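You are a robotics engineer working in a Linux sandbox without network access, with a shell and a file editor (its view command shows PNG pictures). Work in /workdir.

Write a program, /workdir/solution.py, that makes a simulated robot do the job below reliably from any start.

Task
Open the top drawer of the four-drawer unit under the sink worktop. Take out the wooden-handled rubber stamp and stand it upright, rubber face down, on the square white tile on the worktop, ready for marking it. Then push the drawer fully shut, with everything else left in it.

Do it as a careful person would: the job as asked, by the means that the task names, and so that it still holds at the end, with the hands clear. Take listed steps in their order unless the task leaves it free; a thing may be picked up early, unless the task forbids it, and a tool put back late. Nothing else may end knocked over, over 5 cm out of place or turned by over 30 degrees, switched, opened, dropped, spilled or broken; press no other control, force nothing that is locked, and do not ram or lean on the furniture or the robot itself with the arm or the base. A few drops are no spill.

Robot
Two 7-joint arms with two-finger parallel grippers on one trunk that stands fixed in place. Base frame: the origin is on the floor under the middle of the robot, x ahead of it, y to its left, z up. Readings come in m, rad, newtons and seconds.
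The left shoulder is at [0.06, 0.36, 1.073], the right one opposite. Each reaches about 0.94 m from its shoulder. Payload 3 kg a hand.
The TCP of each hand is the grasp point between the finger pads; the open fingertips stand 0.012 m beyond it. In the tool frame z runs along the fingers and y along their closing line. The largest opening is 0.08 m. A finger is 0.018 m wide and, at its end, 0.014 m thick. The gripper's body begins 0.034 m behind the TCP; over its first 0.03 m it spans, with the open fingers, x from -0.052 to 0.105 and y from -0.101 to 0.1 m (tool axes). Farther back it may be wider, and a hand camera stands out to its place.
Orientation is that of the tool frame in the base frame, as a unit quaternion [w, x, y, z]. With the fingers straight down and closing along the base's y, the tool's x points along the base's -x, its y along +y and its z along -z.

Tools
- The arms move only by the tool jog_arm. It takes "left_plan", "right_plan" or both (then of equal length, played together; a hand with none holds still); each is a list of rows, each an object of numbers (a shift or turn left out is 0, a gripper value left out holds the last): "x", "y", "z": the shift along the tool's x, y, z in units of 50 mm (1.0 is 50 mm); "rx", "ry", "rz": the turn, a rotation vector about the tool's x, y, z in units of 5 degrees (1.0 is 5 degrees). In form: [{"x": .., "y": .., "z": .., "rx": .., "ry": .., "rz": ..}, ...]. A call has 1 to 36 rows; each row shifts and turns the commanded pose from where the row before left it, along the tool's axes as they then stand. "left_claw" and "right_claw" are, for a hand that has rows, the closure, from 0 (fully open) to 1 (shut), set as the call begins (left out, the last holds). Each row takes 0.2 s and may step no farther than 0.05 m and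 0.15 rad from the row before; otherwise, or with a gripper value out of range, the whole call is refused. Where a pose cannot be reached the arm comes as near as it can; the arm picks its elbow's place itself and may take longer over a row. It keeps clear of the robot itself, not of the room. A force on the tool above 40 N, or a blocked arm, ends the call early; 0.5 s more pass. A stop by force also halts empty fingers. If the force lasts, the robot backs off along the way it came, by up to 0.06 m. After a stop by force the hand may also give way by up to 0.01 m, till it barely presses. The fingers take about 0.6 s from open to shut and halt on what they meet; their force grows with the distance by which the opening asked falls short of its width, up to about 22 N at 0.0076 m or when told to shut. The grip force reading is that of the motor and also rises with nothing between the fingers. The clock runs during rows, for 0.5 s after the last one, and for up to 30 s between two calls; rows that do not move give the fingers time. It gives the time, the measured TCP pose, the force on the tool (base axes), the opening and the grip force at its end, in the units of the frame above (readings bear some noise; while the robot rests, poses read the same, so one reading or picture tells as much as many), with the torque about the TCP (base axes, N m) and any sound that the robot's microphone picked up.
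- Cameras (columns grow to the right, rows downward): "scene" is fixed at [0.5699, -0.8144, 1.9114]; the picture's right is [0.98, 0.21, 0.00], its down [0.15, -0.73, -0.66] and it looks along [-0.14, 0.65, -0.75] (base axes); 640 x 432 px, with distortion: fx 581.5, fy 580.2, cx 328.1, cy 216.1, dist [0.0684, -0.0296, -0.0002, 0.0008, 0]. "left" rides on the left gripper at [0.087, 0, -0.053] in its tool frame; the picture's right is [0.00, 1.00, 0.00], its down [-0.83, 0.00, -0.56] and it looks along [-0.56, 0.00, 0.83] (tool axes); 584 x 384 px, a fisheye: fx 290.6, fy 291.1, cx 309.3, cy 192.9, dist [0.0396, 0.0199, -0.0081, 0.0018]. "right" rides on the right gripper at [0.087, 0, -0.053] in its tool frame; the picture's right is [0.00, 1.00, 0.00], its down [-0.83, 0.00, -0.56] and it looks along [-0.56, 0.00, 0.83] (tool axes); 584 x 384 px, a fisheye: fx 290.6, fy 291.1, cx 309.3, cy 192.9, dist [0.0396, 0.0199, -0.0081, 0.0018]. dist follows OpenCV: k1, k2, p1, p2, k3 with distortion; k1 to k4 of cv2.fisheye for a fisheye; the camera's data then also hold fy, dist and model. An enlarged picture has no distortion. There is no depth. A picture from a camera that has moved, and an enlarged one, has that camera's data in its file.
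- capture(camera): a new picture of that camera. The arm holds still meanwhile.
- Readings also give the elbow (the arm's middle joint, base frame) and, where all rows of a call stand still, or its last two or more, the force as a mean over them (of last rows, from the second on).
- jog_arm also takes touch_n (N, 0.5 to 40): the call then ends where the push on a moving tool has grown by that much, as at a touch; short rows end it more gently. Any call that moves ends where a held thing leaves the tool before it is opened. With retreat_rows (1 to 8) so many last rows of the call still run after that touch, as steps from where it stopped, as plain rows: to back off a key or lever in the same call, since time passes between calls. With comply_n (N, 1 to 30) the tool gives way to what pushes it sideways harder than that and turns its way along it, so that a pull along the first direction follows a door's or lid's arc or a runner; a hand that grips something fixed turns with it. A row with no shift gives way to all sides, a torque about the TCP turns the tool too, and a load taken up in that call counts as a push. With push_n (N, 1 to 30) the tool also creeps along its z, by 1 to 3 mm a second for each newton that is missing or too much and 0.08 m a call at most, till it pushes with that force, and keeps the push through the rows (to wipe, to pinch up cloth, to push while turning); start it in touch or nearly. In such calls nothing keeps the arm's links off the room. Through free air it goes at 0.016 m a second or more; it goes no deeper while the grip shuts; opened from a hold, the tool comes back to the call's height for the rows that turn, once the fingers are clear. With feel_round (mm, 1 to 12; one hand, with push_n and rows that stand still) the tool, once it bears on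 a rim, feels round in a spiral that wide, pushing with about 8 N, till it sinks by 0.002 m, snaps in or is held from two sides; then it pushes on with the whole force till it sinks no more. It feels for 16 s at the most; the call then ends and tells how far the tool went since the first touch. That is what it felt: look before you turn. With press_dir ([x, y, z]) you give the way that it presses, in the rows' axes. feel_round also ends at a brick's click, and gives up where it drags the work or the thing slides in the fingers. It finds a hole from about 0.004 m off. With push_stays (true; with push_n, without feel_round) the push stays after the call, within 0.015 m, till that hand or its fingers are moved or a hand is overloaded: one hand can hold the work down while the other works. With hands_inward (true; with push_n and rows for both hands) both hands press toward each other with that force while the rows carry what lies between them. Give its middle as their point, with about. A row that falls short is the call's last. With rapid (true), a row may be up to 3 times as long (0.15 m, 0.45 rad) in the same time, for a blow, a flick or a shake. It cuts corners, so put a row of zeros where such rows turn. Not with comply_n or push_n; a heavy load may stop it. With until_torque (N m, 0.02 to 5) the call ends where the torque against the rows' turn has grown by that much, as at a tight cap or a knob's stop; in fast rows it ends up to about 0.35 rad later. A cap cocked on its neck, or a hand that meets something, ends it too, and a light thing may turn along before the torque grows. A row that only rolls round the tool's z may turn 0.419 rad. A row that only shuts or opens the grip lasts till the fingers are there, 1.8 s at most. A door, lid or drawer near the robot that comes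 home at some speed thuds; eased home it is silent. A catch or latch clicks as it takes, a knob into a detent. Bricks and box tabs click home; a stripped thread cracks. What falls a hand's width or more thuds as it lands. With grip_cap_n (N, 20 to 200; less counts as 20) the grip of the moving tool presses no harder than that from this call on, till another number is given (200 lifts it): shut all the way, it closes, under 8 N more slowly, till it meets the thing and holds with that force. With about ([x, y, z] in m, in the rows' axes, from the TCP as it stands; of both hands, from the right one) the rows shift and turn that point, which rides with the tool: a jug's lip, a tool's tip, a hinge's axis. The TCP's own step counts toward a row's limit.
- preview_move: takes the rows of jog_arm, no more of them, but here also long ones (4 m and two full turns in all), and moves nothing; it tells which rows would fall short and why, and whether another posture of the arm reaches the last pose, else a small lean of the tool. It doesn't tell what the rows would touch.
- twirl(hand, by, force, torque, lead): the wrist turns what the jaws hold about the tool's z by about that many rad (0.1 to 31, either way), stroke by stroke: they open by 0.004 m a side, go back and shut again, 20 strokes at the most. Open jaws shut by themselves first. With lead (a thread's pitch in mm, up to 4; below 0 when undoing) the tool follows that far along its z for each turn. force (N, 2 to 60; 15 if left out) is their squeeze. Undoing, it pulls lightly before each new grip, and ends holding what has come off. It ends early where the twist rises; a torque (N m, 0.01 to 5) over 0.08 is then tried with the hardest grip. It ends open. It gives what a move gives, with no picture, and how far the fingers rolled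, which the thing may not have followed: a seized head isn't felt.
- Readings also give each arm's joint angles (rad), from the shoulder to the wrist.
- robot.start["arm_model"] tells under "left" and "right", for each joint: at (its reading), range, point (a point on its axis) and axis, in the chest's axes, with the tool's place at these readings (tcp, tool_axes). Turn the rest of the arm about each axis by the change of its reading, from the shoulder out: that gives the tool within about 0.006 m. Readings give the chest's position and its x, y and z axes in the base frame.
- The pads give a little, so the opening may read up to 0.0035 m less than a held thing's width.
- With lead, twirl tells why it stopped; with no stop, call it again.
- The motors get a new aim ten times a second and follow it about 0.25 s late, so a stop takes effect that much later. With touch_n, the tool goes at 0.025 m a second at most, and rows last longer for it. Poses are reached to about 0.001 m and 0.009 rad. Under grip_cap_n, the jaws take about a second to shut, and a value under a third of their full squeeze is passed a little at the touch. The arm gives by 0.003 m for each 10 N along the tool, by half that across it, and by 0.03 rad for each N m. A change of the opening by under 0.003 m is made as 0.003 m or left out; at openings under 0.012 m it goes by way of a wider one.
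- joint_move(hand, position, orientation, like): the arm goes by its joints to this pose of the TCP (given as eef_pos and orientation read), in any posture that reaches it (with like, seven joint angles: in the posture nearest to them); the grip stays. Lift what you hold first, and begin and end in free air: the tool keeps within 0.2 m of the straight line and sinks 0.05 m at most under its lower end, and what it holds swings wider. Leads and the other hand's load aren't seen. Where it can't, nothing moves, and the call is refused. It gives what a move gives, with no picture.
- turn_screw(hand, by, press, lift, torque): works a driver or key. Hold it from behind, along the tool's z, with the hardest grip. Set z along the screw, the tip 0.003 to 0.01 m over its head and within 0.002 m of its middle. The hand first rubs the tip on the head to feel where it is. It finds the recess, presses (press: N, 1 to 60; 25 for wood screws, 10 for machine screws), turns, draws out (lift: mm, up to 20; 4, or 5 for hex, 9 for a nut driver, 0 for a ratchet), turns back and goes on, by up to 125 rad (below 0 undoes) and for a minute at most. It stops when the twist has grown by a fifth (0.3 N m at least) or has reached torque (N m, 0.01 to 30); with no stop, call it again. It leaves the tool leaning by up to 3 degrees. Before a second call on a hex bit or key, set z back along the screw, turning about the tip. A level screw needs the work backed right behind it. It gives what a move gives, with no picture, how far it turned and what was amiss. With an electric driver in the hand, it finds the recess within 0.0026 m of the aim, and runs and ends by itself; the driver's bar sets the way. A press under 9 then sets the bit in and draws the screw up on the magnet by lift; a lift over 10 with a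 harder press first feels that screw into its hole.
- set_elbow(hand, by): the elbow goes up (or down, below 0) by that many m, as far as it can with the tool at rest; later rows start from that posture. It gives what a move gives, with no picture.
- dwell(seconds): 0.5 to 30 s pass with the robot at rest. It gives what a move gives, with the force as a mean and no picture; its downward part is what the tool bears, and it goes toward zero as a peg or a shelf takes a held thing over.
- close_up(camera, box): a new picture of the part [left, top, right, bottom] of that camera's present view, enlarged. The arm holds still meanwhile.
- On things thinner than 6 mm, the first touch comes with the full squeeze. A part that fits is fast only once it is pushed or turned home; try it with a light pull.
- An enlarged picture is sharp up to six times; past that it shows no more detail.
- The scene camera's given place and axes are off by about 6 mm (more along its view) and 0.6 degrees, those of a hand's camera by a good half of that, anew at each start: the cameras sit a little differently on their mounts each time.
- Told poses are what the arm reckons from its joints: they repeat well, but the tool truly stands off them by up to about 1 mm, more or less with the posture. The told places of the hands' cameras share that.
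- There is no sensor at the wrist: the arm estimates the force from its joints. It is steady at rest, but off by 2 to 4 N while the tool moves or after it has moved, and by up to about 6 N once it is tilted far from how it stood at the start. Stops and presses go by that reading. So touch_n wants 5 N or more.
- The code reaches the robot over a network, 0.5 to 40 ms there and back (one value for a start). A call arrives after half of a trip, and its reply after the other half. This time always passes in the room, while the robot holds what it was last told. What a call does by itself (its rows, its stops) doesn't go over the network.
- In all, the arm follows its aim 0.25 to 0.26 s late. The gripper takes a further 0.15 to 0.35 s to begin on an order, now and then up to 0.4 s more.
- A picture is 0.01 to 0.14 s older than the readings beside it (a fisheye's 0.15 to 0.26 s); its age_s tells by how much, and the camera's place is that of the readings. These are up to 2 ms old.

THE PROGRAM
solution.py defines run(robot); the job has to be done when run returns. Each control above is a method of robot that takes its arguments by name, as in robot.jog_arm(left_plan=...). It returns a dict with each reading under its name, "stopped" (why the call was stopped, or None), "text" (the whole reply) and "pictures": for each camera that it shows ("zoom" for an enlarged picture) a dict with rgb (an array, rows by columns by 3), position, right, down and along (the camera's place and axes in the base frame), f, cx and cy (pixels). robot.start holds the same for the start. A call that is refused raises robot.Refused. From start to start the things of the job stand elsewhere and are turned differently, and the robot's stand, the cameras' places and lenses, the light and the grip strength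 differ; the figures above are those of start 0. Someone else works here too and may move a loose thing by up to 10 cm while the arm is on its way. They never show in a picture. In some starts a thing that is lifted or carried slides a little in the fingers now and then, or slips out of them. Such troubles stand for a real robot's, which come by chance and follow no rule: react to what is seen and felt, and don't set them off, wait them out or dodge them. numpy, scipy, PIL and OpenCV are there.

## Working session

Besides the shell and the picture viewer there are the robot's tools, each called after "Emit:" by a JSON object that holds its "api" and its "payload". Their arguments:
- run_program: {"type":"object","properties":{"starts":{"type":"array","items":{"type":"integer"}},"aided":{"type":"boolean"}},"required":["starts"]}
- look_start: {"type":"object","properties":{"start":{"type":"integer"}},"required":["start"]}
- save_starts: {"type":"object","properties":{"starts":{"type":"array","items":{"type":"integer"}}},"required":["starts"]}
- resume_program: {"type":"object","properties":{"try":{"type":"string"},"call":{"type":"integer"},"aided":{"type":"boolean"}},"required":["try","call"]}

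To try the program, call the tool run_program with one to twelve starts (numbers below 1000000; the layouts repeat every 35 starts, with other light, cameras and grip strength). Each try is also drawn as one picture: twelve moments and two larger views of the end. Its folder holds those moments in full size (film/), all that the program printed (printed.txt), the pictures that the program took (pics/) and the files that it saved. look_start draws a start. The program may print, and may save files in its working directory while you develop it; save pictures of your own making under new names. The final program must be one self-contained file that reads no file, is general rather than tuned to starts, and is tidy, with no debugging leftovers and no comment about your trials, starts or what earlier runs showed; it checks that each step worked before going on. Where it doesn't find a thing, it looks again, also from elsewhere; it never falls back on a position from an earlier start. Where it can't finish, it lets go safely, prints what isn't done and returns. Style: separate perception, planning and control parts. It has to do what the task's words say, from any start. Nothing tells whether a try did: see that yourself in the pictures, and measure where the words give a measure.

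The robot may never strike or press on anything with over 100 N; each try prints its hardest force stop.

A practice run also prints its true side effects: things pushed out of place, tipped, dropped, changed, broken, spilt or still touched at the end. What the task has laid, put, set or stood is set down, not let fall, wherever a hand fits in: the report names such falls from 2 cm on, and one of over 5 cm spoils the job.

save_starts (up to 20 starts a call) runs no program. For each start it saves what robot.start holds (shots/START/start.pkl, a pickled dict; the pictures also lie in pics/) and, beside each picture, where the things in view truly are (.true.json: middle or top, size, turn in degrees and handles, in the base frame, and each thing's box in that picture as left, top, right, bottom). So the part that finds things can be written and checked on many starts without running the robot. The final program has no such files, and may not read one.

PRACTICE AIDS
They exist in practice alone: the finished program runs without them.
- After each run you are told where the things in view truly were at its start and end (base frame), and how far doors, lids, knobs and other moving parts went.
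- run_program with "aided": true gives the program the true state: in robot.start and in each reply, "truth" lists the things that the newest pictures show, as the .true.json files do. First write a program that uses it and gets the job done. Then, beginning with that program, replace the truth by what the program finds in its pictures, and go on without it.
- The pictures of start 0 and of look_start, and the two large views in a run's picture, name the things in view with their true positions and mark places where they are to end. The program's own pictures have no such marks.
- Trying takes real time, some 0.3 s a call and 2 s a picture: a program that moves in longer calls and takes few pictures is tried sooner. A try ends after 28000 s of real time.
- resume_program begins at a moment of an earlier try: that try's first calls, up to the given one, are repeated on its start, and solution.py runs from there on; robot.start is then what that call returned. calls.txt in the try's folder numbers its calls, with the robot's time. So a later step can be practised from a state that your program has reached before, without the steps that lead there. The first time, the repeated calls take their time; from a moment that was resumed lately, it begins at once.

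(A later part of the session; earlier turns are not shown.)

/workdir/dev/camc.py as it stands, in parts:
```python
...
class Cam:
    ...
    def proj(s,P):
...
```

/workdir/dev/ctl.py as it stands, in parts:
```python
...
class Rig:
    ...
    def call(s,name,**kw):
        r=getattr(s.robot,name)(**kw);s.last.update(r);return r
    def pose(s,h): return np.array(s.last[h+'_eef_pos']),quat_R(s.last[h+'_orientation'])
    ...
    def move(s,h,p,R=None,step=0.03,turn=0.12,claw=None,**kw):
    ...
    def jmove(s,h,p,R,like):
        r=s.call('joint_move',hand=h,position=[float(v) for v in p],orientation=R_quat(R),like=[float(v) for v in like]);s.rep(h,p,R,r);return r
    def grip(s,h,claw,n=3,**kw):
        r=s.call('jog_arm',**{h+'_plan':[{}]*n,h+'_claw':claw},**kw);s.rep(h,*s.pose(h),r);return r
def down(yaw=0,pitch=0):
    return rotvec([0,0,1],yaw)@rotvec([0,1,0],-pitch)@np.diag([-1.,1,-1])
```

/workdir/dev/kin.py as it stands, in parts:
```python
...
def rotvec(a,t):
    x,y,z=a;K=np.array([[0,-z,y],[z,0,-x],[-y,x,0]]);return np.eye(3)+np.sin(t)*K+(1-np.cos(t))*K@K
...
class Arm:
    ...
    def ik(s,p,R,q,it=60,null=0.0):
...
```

```bash
cd /workdir/runs/003_start4; ls . pics film; cat calls.txt | cut -c1-150; grep -v "^left_\|^chest\|^\[{" printed.txt | cut -c1-260 | head -70
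```

```text
.:
calls.txt
film
film.png
pics
printed.txt
solution.py

film:
00_0s.png
01_8s.png
02_8s.png
03_11s.png
04_20s.png
05_20s.png
06_20s.png
07_20s.png
08_25s.png
09_29s.png
10_29s.png
11_29s.png

pics:
000_left.json
000_left.png
000_right.json
000_right.png
000_scene.json
000_scene.png
003_right.json
003_right.png
007_right.json
007_right.png
009_right.json
009_right.png
010_scene.json
010_scene.png
016_scene.json
016_scene.png
022_right.json
022_right.png
024_right.json
024_right.png
025_zoom.json
025_zoom.png
026_scene.json
026_scene.png
1 2.7 s jog_arm
2 4.5 s jog_arm
3 4.5 s capture
4 7.9 s joint_move
5 10.2 s jog_arm
6 10.2 s capture
7 11.4 s jog_arm
8 11.4 s capture
9 11.4 s capture
10 12.7 s jog_arm
11 14.4 s jog_arm
12 15.7 s jog_arm
13 19.8 s jog_arm
14 19.8 s capture
15 21.8 s jog_arm
16 22.5 s jog_arm
17 25.0 s jog_arm
18 27.9 s joint_move
19 27.9 s capture
20 29.2 s jog_arm
21 29.2 s capture
22 29.2 s close_up
23 29.2 s capture
right [0.63  0.013 0.805] [-1.  0.  0.]
left t 2.7 at [0.299 0.55  1.25 ] err mm [-0.6  0.2  0. ] rad 0.004 q [-0.239 -0.815 -0.264  2.293 -0.192  1.642  0.168] F [0.6, 0.1, 1.0] gap 0.08 0.1 STOP None
clock: 2.7
right_eef_pos: [0.575, -0.2235, 1.1768]
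right_orientation: [0.0, 0.0, 1.0, 0.0]
right_force: [-0.8, -0.6, 0.3]
right_wrist_torque: [0.02, -0.14, 0.1]
right_finger_gap: 0.08
right_grip_force: 0.0
right_joint angles: [0.164, -0.096, 0.091, 1.908, 0.009, 1.33, 0.253]
right_elbow: [0.109, -0.3441, 1.3949]
left joints allow a turn about the tool's z of: [5.061, -3.491]
dict_keys(['stopped', 'text', 'clock', 'left_eef_pos', 'left_orientation', 'left_force', 'left_wrist_torque', 'left_finger_gap', 'left_grip_force', 'left_joint angles', 'left_elbow', 'right_eef_pos', 'right_orientation', 'right_force', 'right_wrist_torque', 'r
right t 4.5 at [0.51  0.013 1.105] err mm [-0.2  0.4 -0.2] rad 0.005 q [ 0.38   0.094  0.326  1.868 -0.037  1.185  0.719] F [0.4, -1.4, -0.7] gap 0.08 0.1 STOP None
[ 1.043  0.694 -0.134  2.169 -2.141  1.2    1.379] 7.091106639732741e-05
right t 7.9 at [0.53  0.014 1.054] err mm [-0.3  0.7 -0.6] rad 0.003 q [ 0.934  0.066 -0.072  2.34  -2.046  1.002  0.927] F [-0.3, 0.5, -3.4] gap 0.08 0.0 STOP None
clock: 7.9
right_eef_pos: [0.5297, 0.0137, 1.0544]
right_orientation: [-0.464, 0.535, -0.533, 0.464]
right_force: [-0.3, 0.5, -3.4]
right_wrist_torque: [0.12, -0.25, -0.5]
right_finger_gap: 0.08
right_grip_force: 0.0
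right_joint angles: [0.934, 0.066, -0.072, 2.34, -2.046, 1.002, 0.927]
right_elbow: [0.126, -0.281, 1.3829]
right t 10.2 at [0.531 0.013 0.805] err mm [ 0.6 -0.2  0.4] rad 0.004 q [ 0.984  0.689 -0.077  2.173 -2.161  1.232  1.365] F [0.2, -0.8, -3.1] gap 0.0481 0.0 STOP None
right t 11.4 at [0.61  0.013 0.805] err mm [ 0.2 -0.4 -0.3] rad 0.006 q [ 0.906  0.775 -0.14   1.983 -2.244  1.096  1.333] F [-0.9, -0.3, -3.3] gap 0.0481 0.0 STOP None
right t 12.7 at [0.628 0.013 0.806] err mm [-0.1  0.2  0.6] rad 0.005 q [ 0.888  0.799 -0.147  1.934 -2.257  1.079  1.319] F [-1.9, -1.1, -2.4] gap 0.0481 0.0 STOP None
right t 14.4 at [0.628 0.013 0.806] err mm [0. 0. 0.] rad 0.000 q [ 0.888  0.798 -0.147  1.934 -2.257  1.077  1.321] F [-1.5, -0.9, -1.6] gap 0.0117 26.0 STOP None
right t 15.7 at [0.591 0.014 0.806] err mm [0.6 0.6 0.9] rad 0.003 q [ 0.925  0.75  -0.124  2.032 -2.22   1.131  1.337] F [3.1, 2.1, -0.1] gap 0.0117 25.9 STOP None
clock: 15.7
right_eef_pos: [0.5906, 0.0136, 0.8059]
right_orientation: [0.463, -0.533, 0.535, -0.464]
right_force: [3.1, 2.1, -0.1]
right_wrist_torque: [-0.14, -0.26, -0.53]
right_finger_gap: 0.0117
right_grip_force: 25.9
right_joint angles: [0.925, 0.75, -0.124, 2.032, -2.22, 1.131, 1.337]
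right_elbow: [0.234, -0.1461, 1.248]
right joints allow a turn about the tool's z of: [1.222, -5.236]
right t 19.8 at [0.331 0.013 0.806] err mm [0.8 0.5 0.7] rad 0.004 q [ 1.222  0.585  0.129  2.44  -1.796  1.471  1.438] F [3.5, 3.4, 3.1] gap 0.0117 25.8 STOP None
clock: 19.8
right_eef_pos: [0.3308, 0.0135, 0.8057]
right_orientation: [0.464, -0.532, 0.535, -0.464]
right_force: [3.5, 3.4, 3.1]
right_wrist_torque: [-0.01, -0.25, -0.48]
right_finger_gap: 0.0117
right_grip_force: 25.8
right_joint angles: [1.222, 0.585, 0.129, 2.44, -1.796, 1.471, 1.438]
right_elbow: [0.1329, -0.1279, 1.291]
right joints allow a turn about the tool's z of: [0.524, -5.061]
right t 21.8 at [0.331 0.013 0.806] err mm [0. 0. 0.] rad 0.000 q [ 1.222  0.583  0.129  2.44  -1.796  1.47   1.436] F [-0.2, -0.3, -2.7] gap 0.0398 0.0 STOP None
right t 22.5 at [0.304 0.011 0.803] err mm [-0.7 -1.7 -1.9] rad 0.005 q [ 1.253  0.586  0.164  2.459 -1.749  1.499  1.456] F [0.2, -0.6, -2.6] gap 0.0398 0.1 STOP None
right t 25.0 at [0.304 0.013 1.055] err mm [-0.5  0.  -0.2] rad 0.005 q [ 1.19  -0.206  0.222  2.669 -1.58   1.33   0.887] F [0.8, 0.5, -3.2] gap 0.0398 0.0 STOP None
right t 27.9 at [0.481 0.014 1.025] err mm [0.7 0.6 0.2] rad 0.003 q [ 0.447  0.093  0.286  2.08  -0.033  0.97   0.75 ] F [-1.6, -1.3, -0.5] gap 0.0398 0.1 STOP None
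right t 29.2 at [0.479 0.013 1.026] err mm [-0.9 -0.3  0.7] rad 0.004 q [0.382 0.305 0.283 1.766 0.192 1.44  0.607] F [0.3, 0.0, 0.4] gap 0.0398 0.0 STOP None
```

View /workdir/runs/003_start4/film.png

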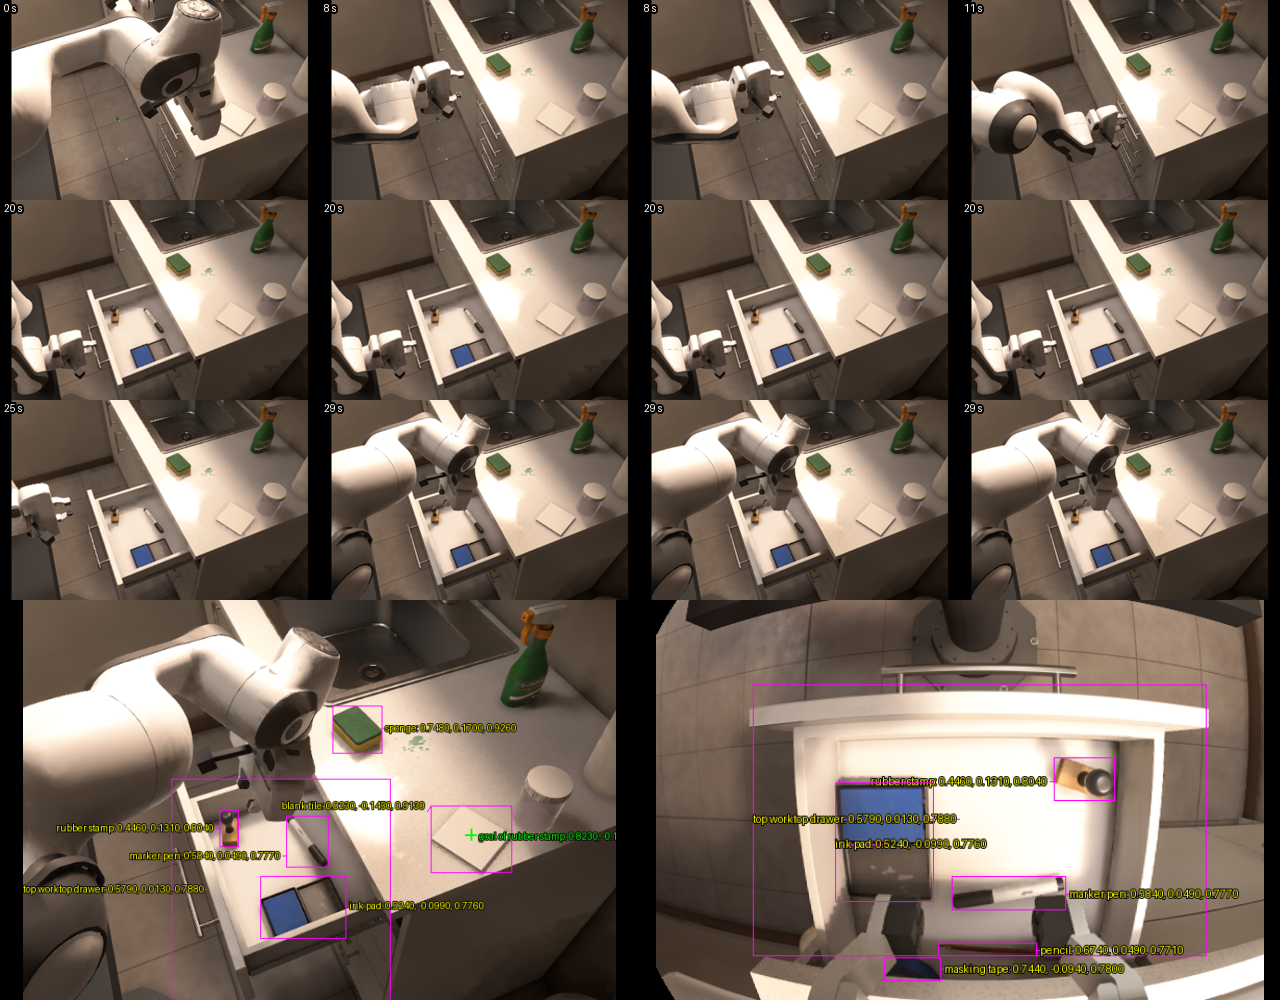

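```bash
cd /workdir/dev; cat > mont.py <<'E'
import sys,cv2,numpy as np
# mont.py out cols width files...
out,cols,w=sys.argv[1],int(sys.argv[2]),int(sys.argv[3]);ims=[]
for f in sys.argv[4:]:
    im=cv2.imread(f);h=int(w*2/3)
    k=min(w/im.shape[1],h/im.shape[0]);im=cv2.resize(im,None,fx=k,fy=k,interpolation=cv2.INTER_AREA if k<1 else cv2.INTER_CUBIC)
    c=np.zeros((h,w,3),np.uint8);c[:im.shape[0],:im.shape[1]]=im[:h,:w]
    p=f.split('/');cv2.putText(c,(p[-3].split('_')[-1]+' ' if len(p)>2 else '')+p[-1][:-4],(4,16),0,0.5,(0,255,255),1);ims.append(c)
while len(ims)%cols: ims.append(np.zeros_like(ims[0]))
cv2.imwrite(out,np.vstack([np.hstack(ims[i:i+cols]) for i in range(0,len(ims),cols)]))
E
cd ../runs/003_start4/pics; python3 /workdir/dev/mont.py /tmp/a.png 2 800 003_right.png 007_right.png 009_right.png 022_right.png 024_right.png 025_zoom.png; cat 025_zoom.json; python3 -c "
import cv2;print(cv2.imread('025_zoom.png').shape)"
```

```text
{"position": [0.4241, 0.0117, 1.1104], "right": [-0.0013, 1.0, 0.0041], "down": [0.9891, 0.0008, 0.1471], "along": [0.1471, 0.0042, -0.9891], "f": 481.4, "cx": 313.2, "cy": 379.6, "age_s": 0.164}(584, 584, 3)
```

View /tmp/a.png

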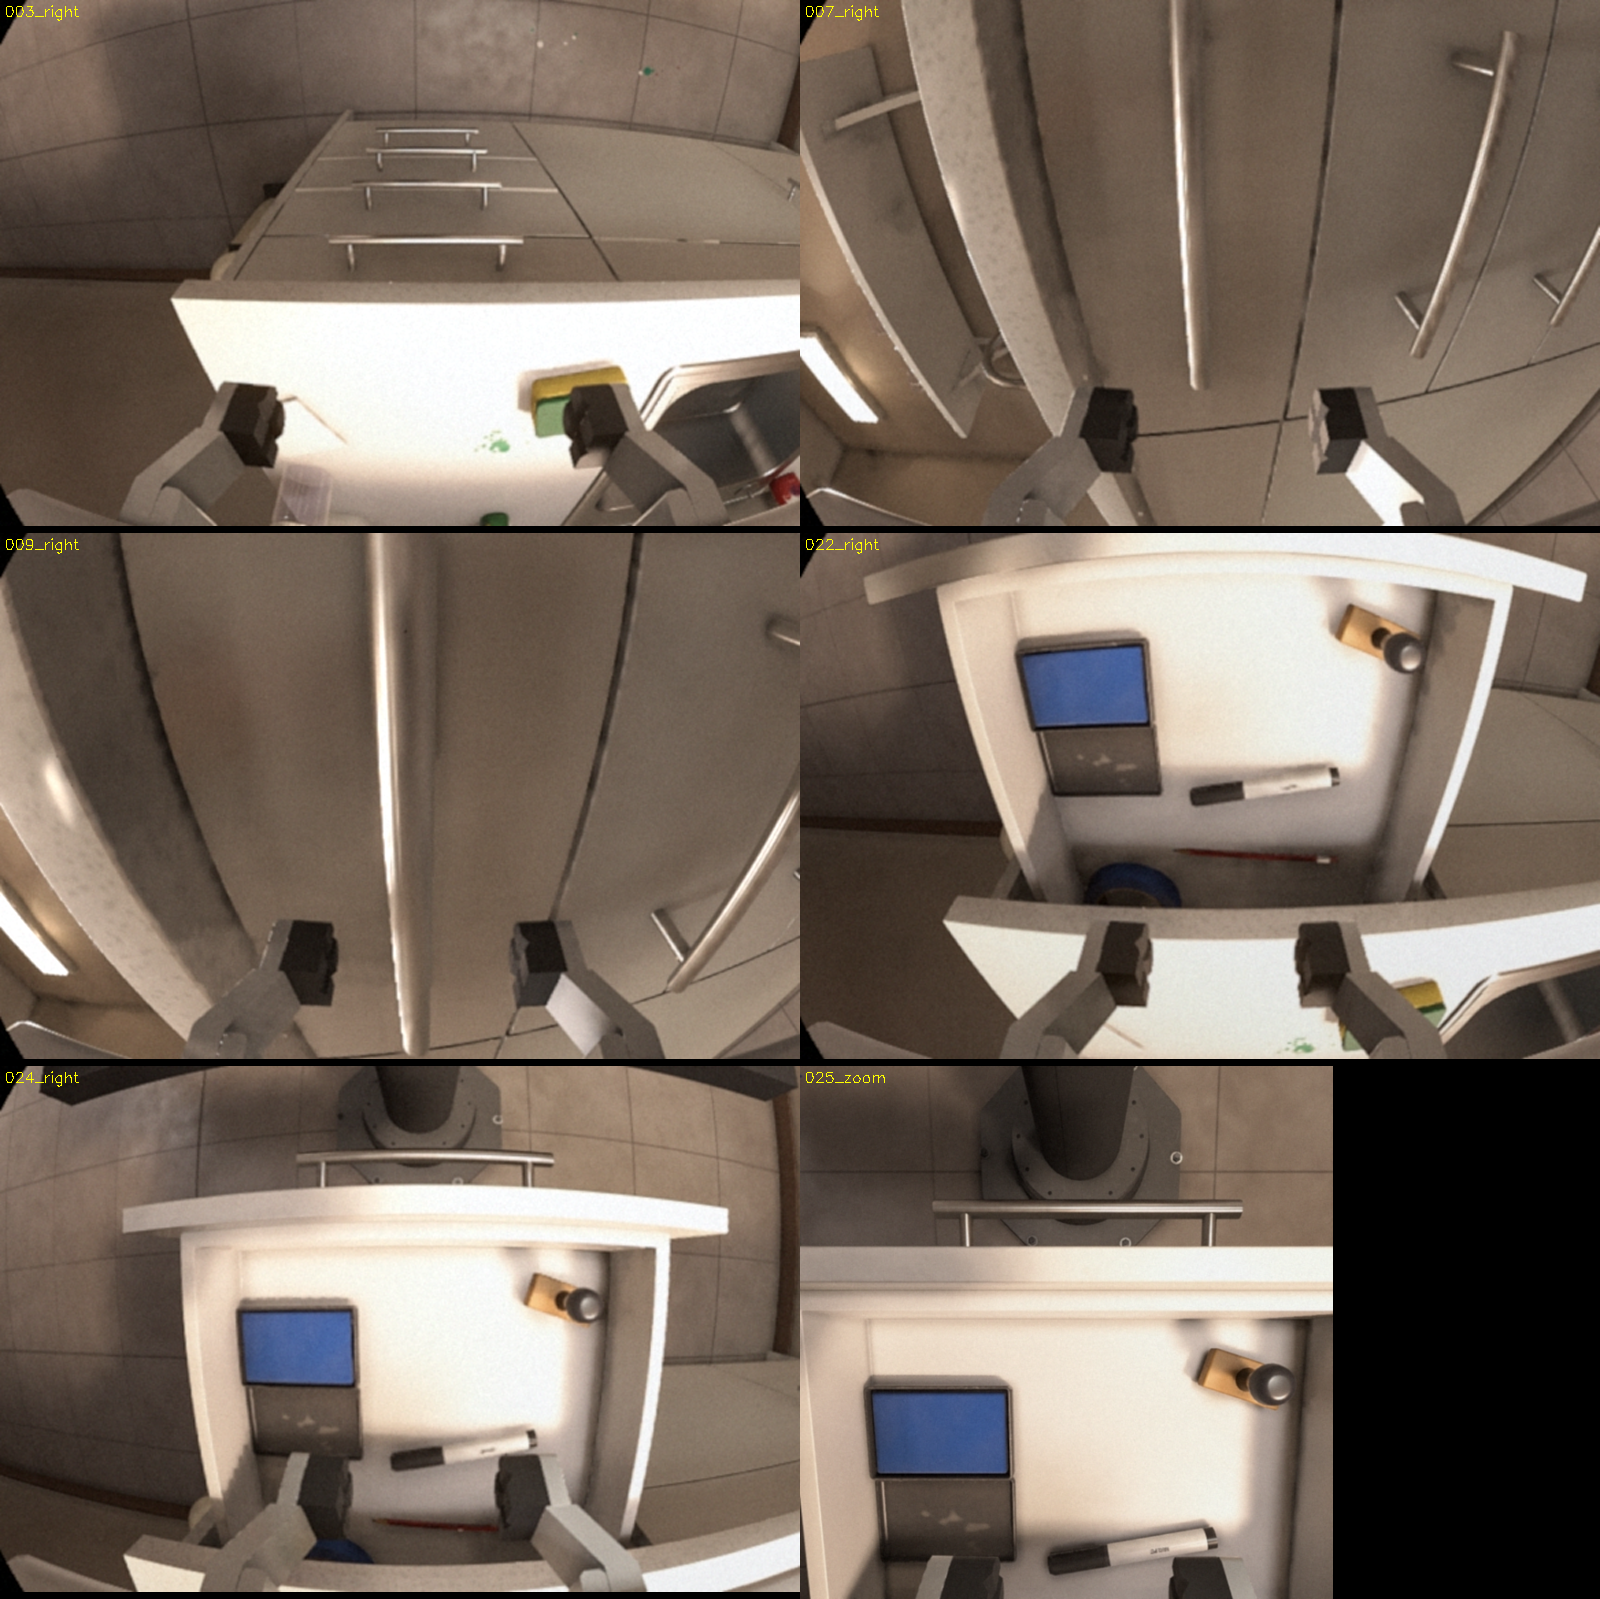

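```bash
cd /workdir/dev; sed -i 's/^        print(h,.t.,r/        if r["stopped"] or np.linalg.norm(p1-p)>0.004: print(h,"t",r/' ctl.py; cat > e2.py <<'E'
def grasp(n,pitch,flip):
    f=-n;r=np.cross([0,0,1],n);y=np.array([0,0,1.0])*flip
    return rotvec(r,-np.radians(pitch))@np.column_stack([np.cross(y,f),y,f])
def run(robot):
    np.set_printoptions(precision=3,suppress=True,linewidth=200)
    g=Rig(robot);st=robot.start
    tr=st['truth']
    dr=[t for t in tr if t['name']=='top worktop drawer'][0]
    h=np.array(dr['handles'][0]);n=np.array(dr['axis']);n/=np.linalg.norm(n);r=np.cross([0,0,1],n);Z=np.array([0,0,1.])
    yaw=np.arctan2(-n[1],-n[0])
    H='right' if ((np.array([0.06,0,0])-h)@r)>-0.06 else 'left';O='left' if H=='right' else 'right'
    sg=-1 if H=='right' else 1
    a=Arm(st,H);log={}
    def shot(tag,box=None):
        res=g.call('capture',camera=H) if box is None else g.call('close_up',camera=H,box=box)
        log[tag]=dict(pic=list(res['pictures'].values())[0],truth=res['truth'],pose=g.pose(H),gap=g.last[H+'_finger_gap'])
    g.move(O,[0.30,-sg*0.55,1.25],down(-sg*0.6),step=0.045)
    g.move(H,h+n*0.02+Z*0.40,down(yaw,0.15),step=0.045);shot('w0')
    g.move(H,h-n*0.10+Z*0.38-r*0.06,down(yaw,0.15),step=0.045);shot('w1');shot('w1z',[180,40,440,270])
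    g.move(H,h-n*0.10+Z*0.38+r*0.06,down(yaw,0.15),step=0.045);shot('w2')
    g.move(H,h+n*0.06+Z*0.25,down(yaw),step=0.045);shot('h')
    R=grasp(n,8,sg)
    q,e=a.ik(h+n*0.1,R,[1,0.8,-0.1,2,-2,1.2,1.3],null=1.0)
    q2,e=a.ik(h+n*0.1+Z*0.25,R,q,null=1.0)
    g.jmove(H,h+n*0.1+Z*0.25,R,q2)
    g.move(H,h+n*0.07,R,claw=0.4,step=0.04);shot('g')
    g.move(H,h+n*0.001,R,step=0.02)
    g.grip(H,1.0)
    L=min(0.32,(h[0]-0.32)/-n[0])
    res=g.move(H,h+n*L,R,step=0.015);F=res[H+'_force'];gap=res[H+'_finger_gap'],res[H+'_grip_force']
    g.grip(H,0.5)
    g.move(H,h+n*(L+0.025),R)
    g.move(H,h+n*(L+0.025)+Z*0.25,R,step=0.045)
    R=down(yaw,-0.3);p=h+n*(L-0.17)+Z*0.25
    q,e=a.ik(p,R,a.q0,null=1.0)
    g.jmove(H,p,R,q);g.grip(H,0)
    shot('d')
    S=[t for t in log['d']['truth'] if t['name']=='rubber stamp']
    if S:
        c=np.array(S[0]['centre']);print('L %.2f stamp n %.3f r %.3f'%(L,(c-h)@n-L,(c-h)@r),'tilt',S[0]['tilt'],'yaw',S[0]['yaw'],S[0]['size'],F,gap)
        cm=Cam(log['d']['pic']);u,v=cm.proj(c);shot('dz',[int(u-55),int(v-55),int(u+55),int(v+55)])
    else: print('no stamp')
    pickle.dump(log,open('log.pkl','wb'))
E
cat camc.py kin.py ctl.py e2.py > ../solution.py; python3 ../solution.py
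```

```text
(no output)
```

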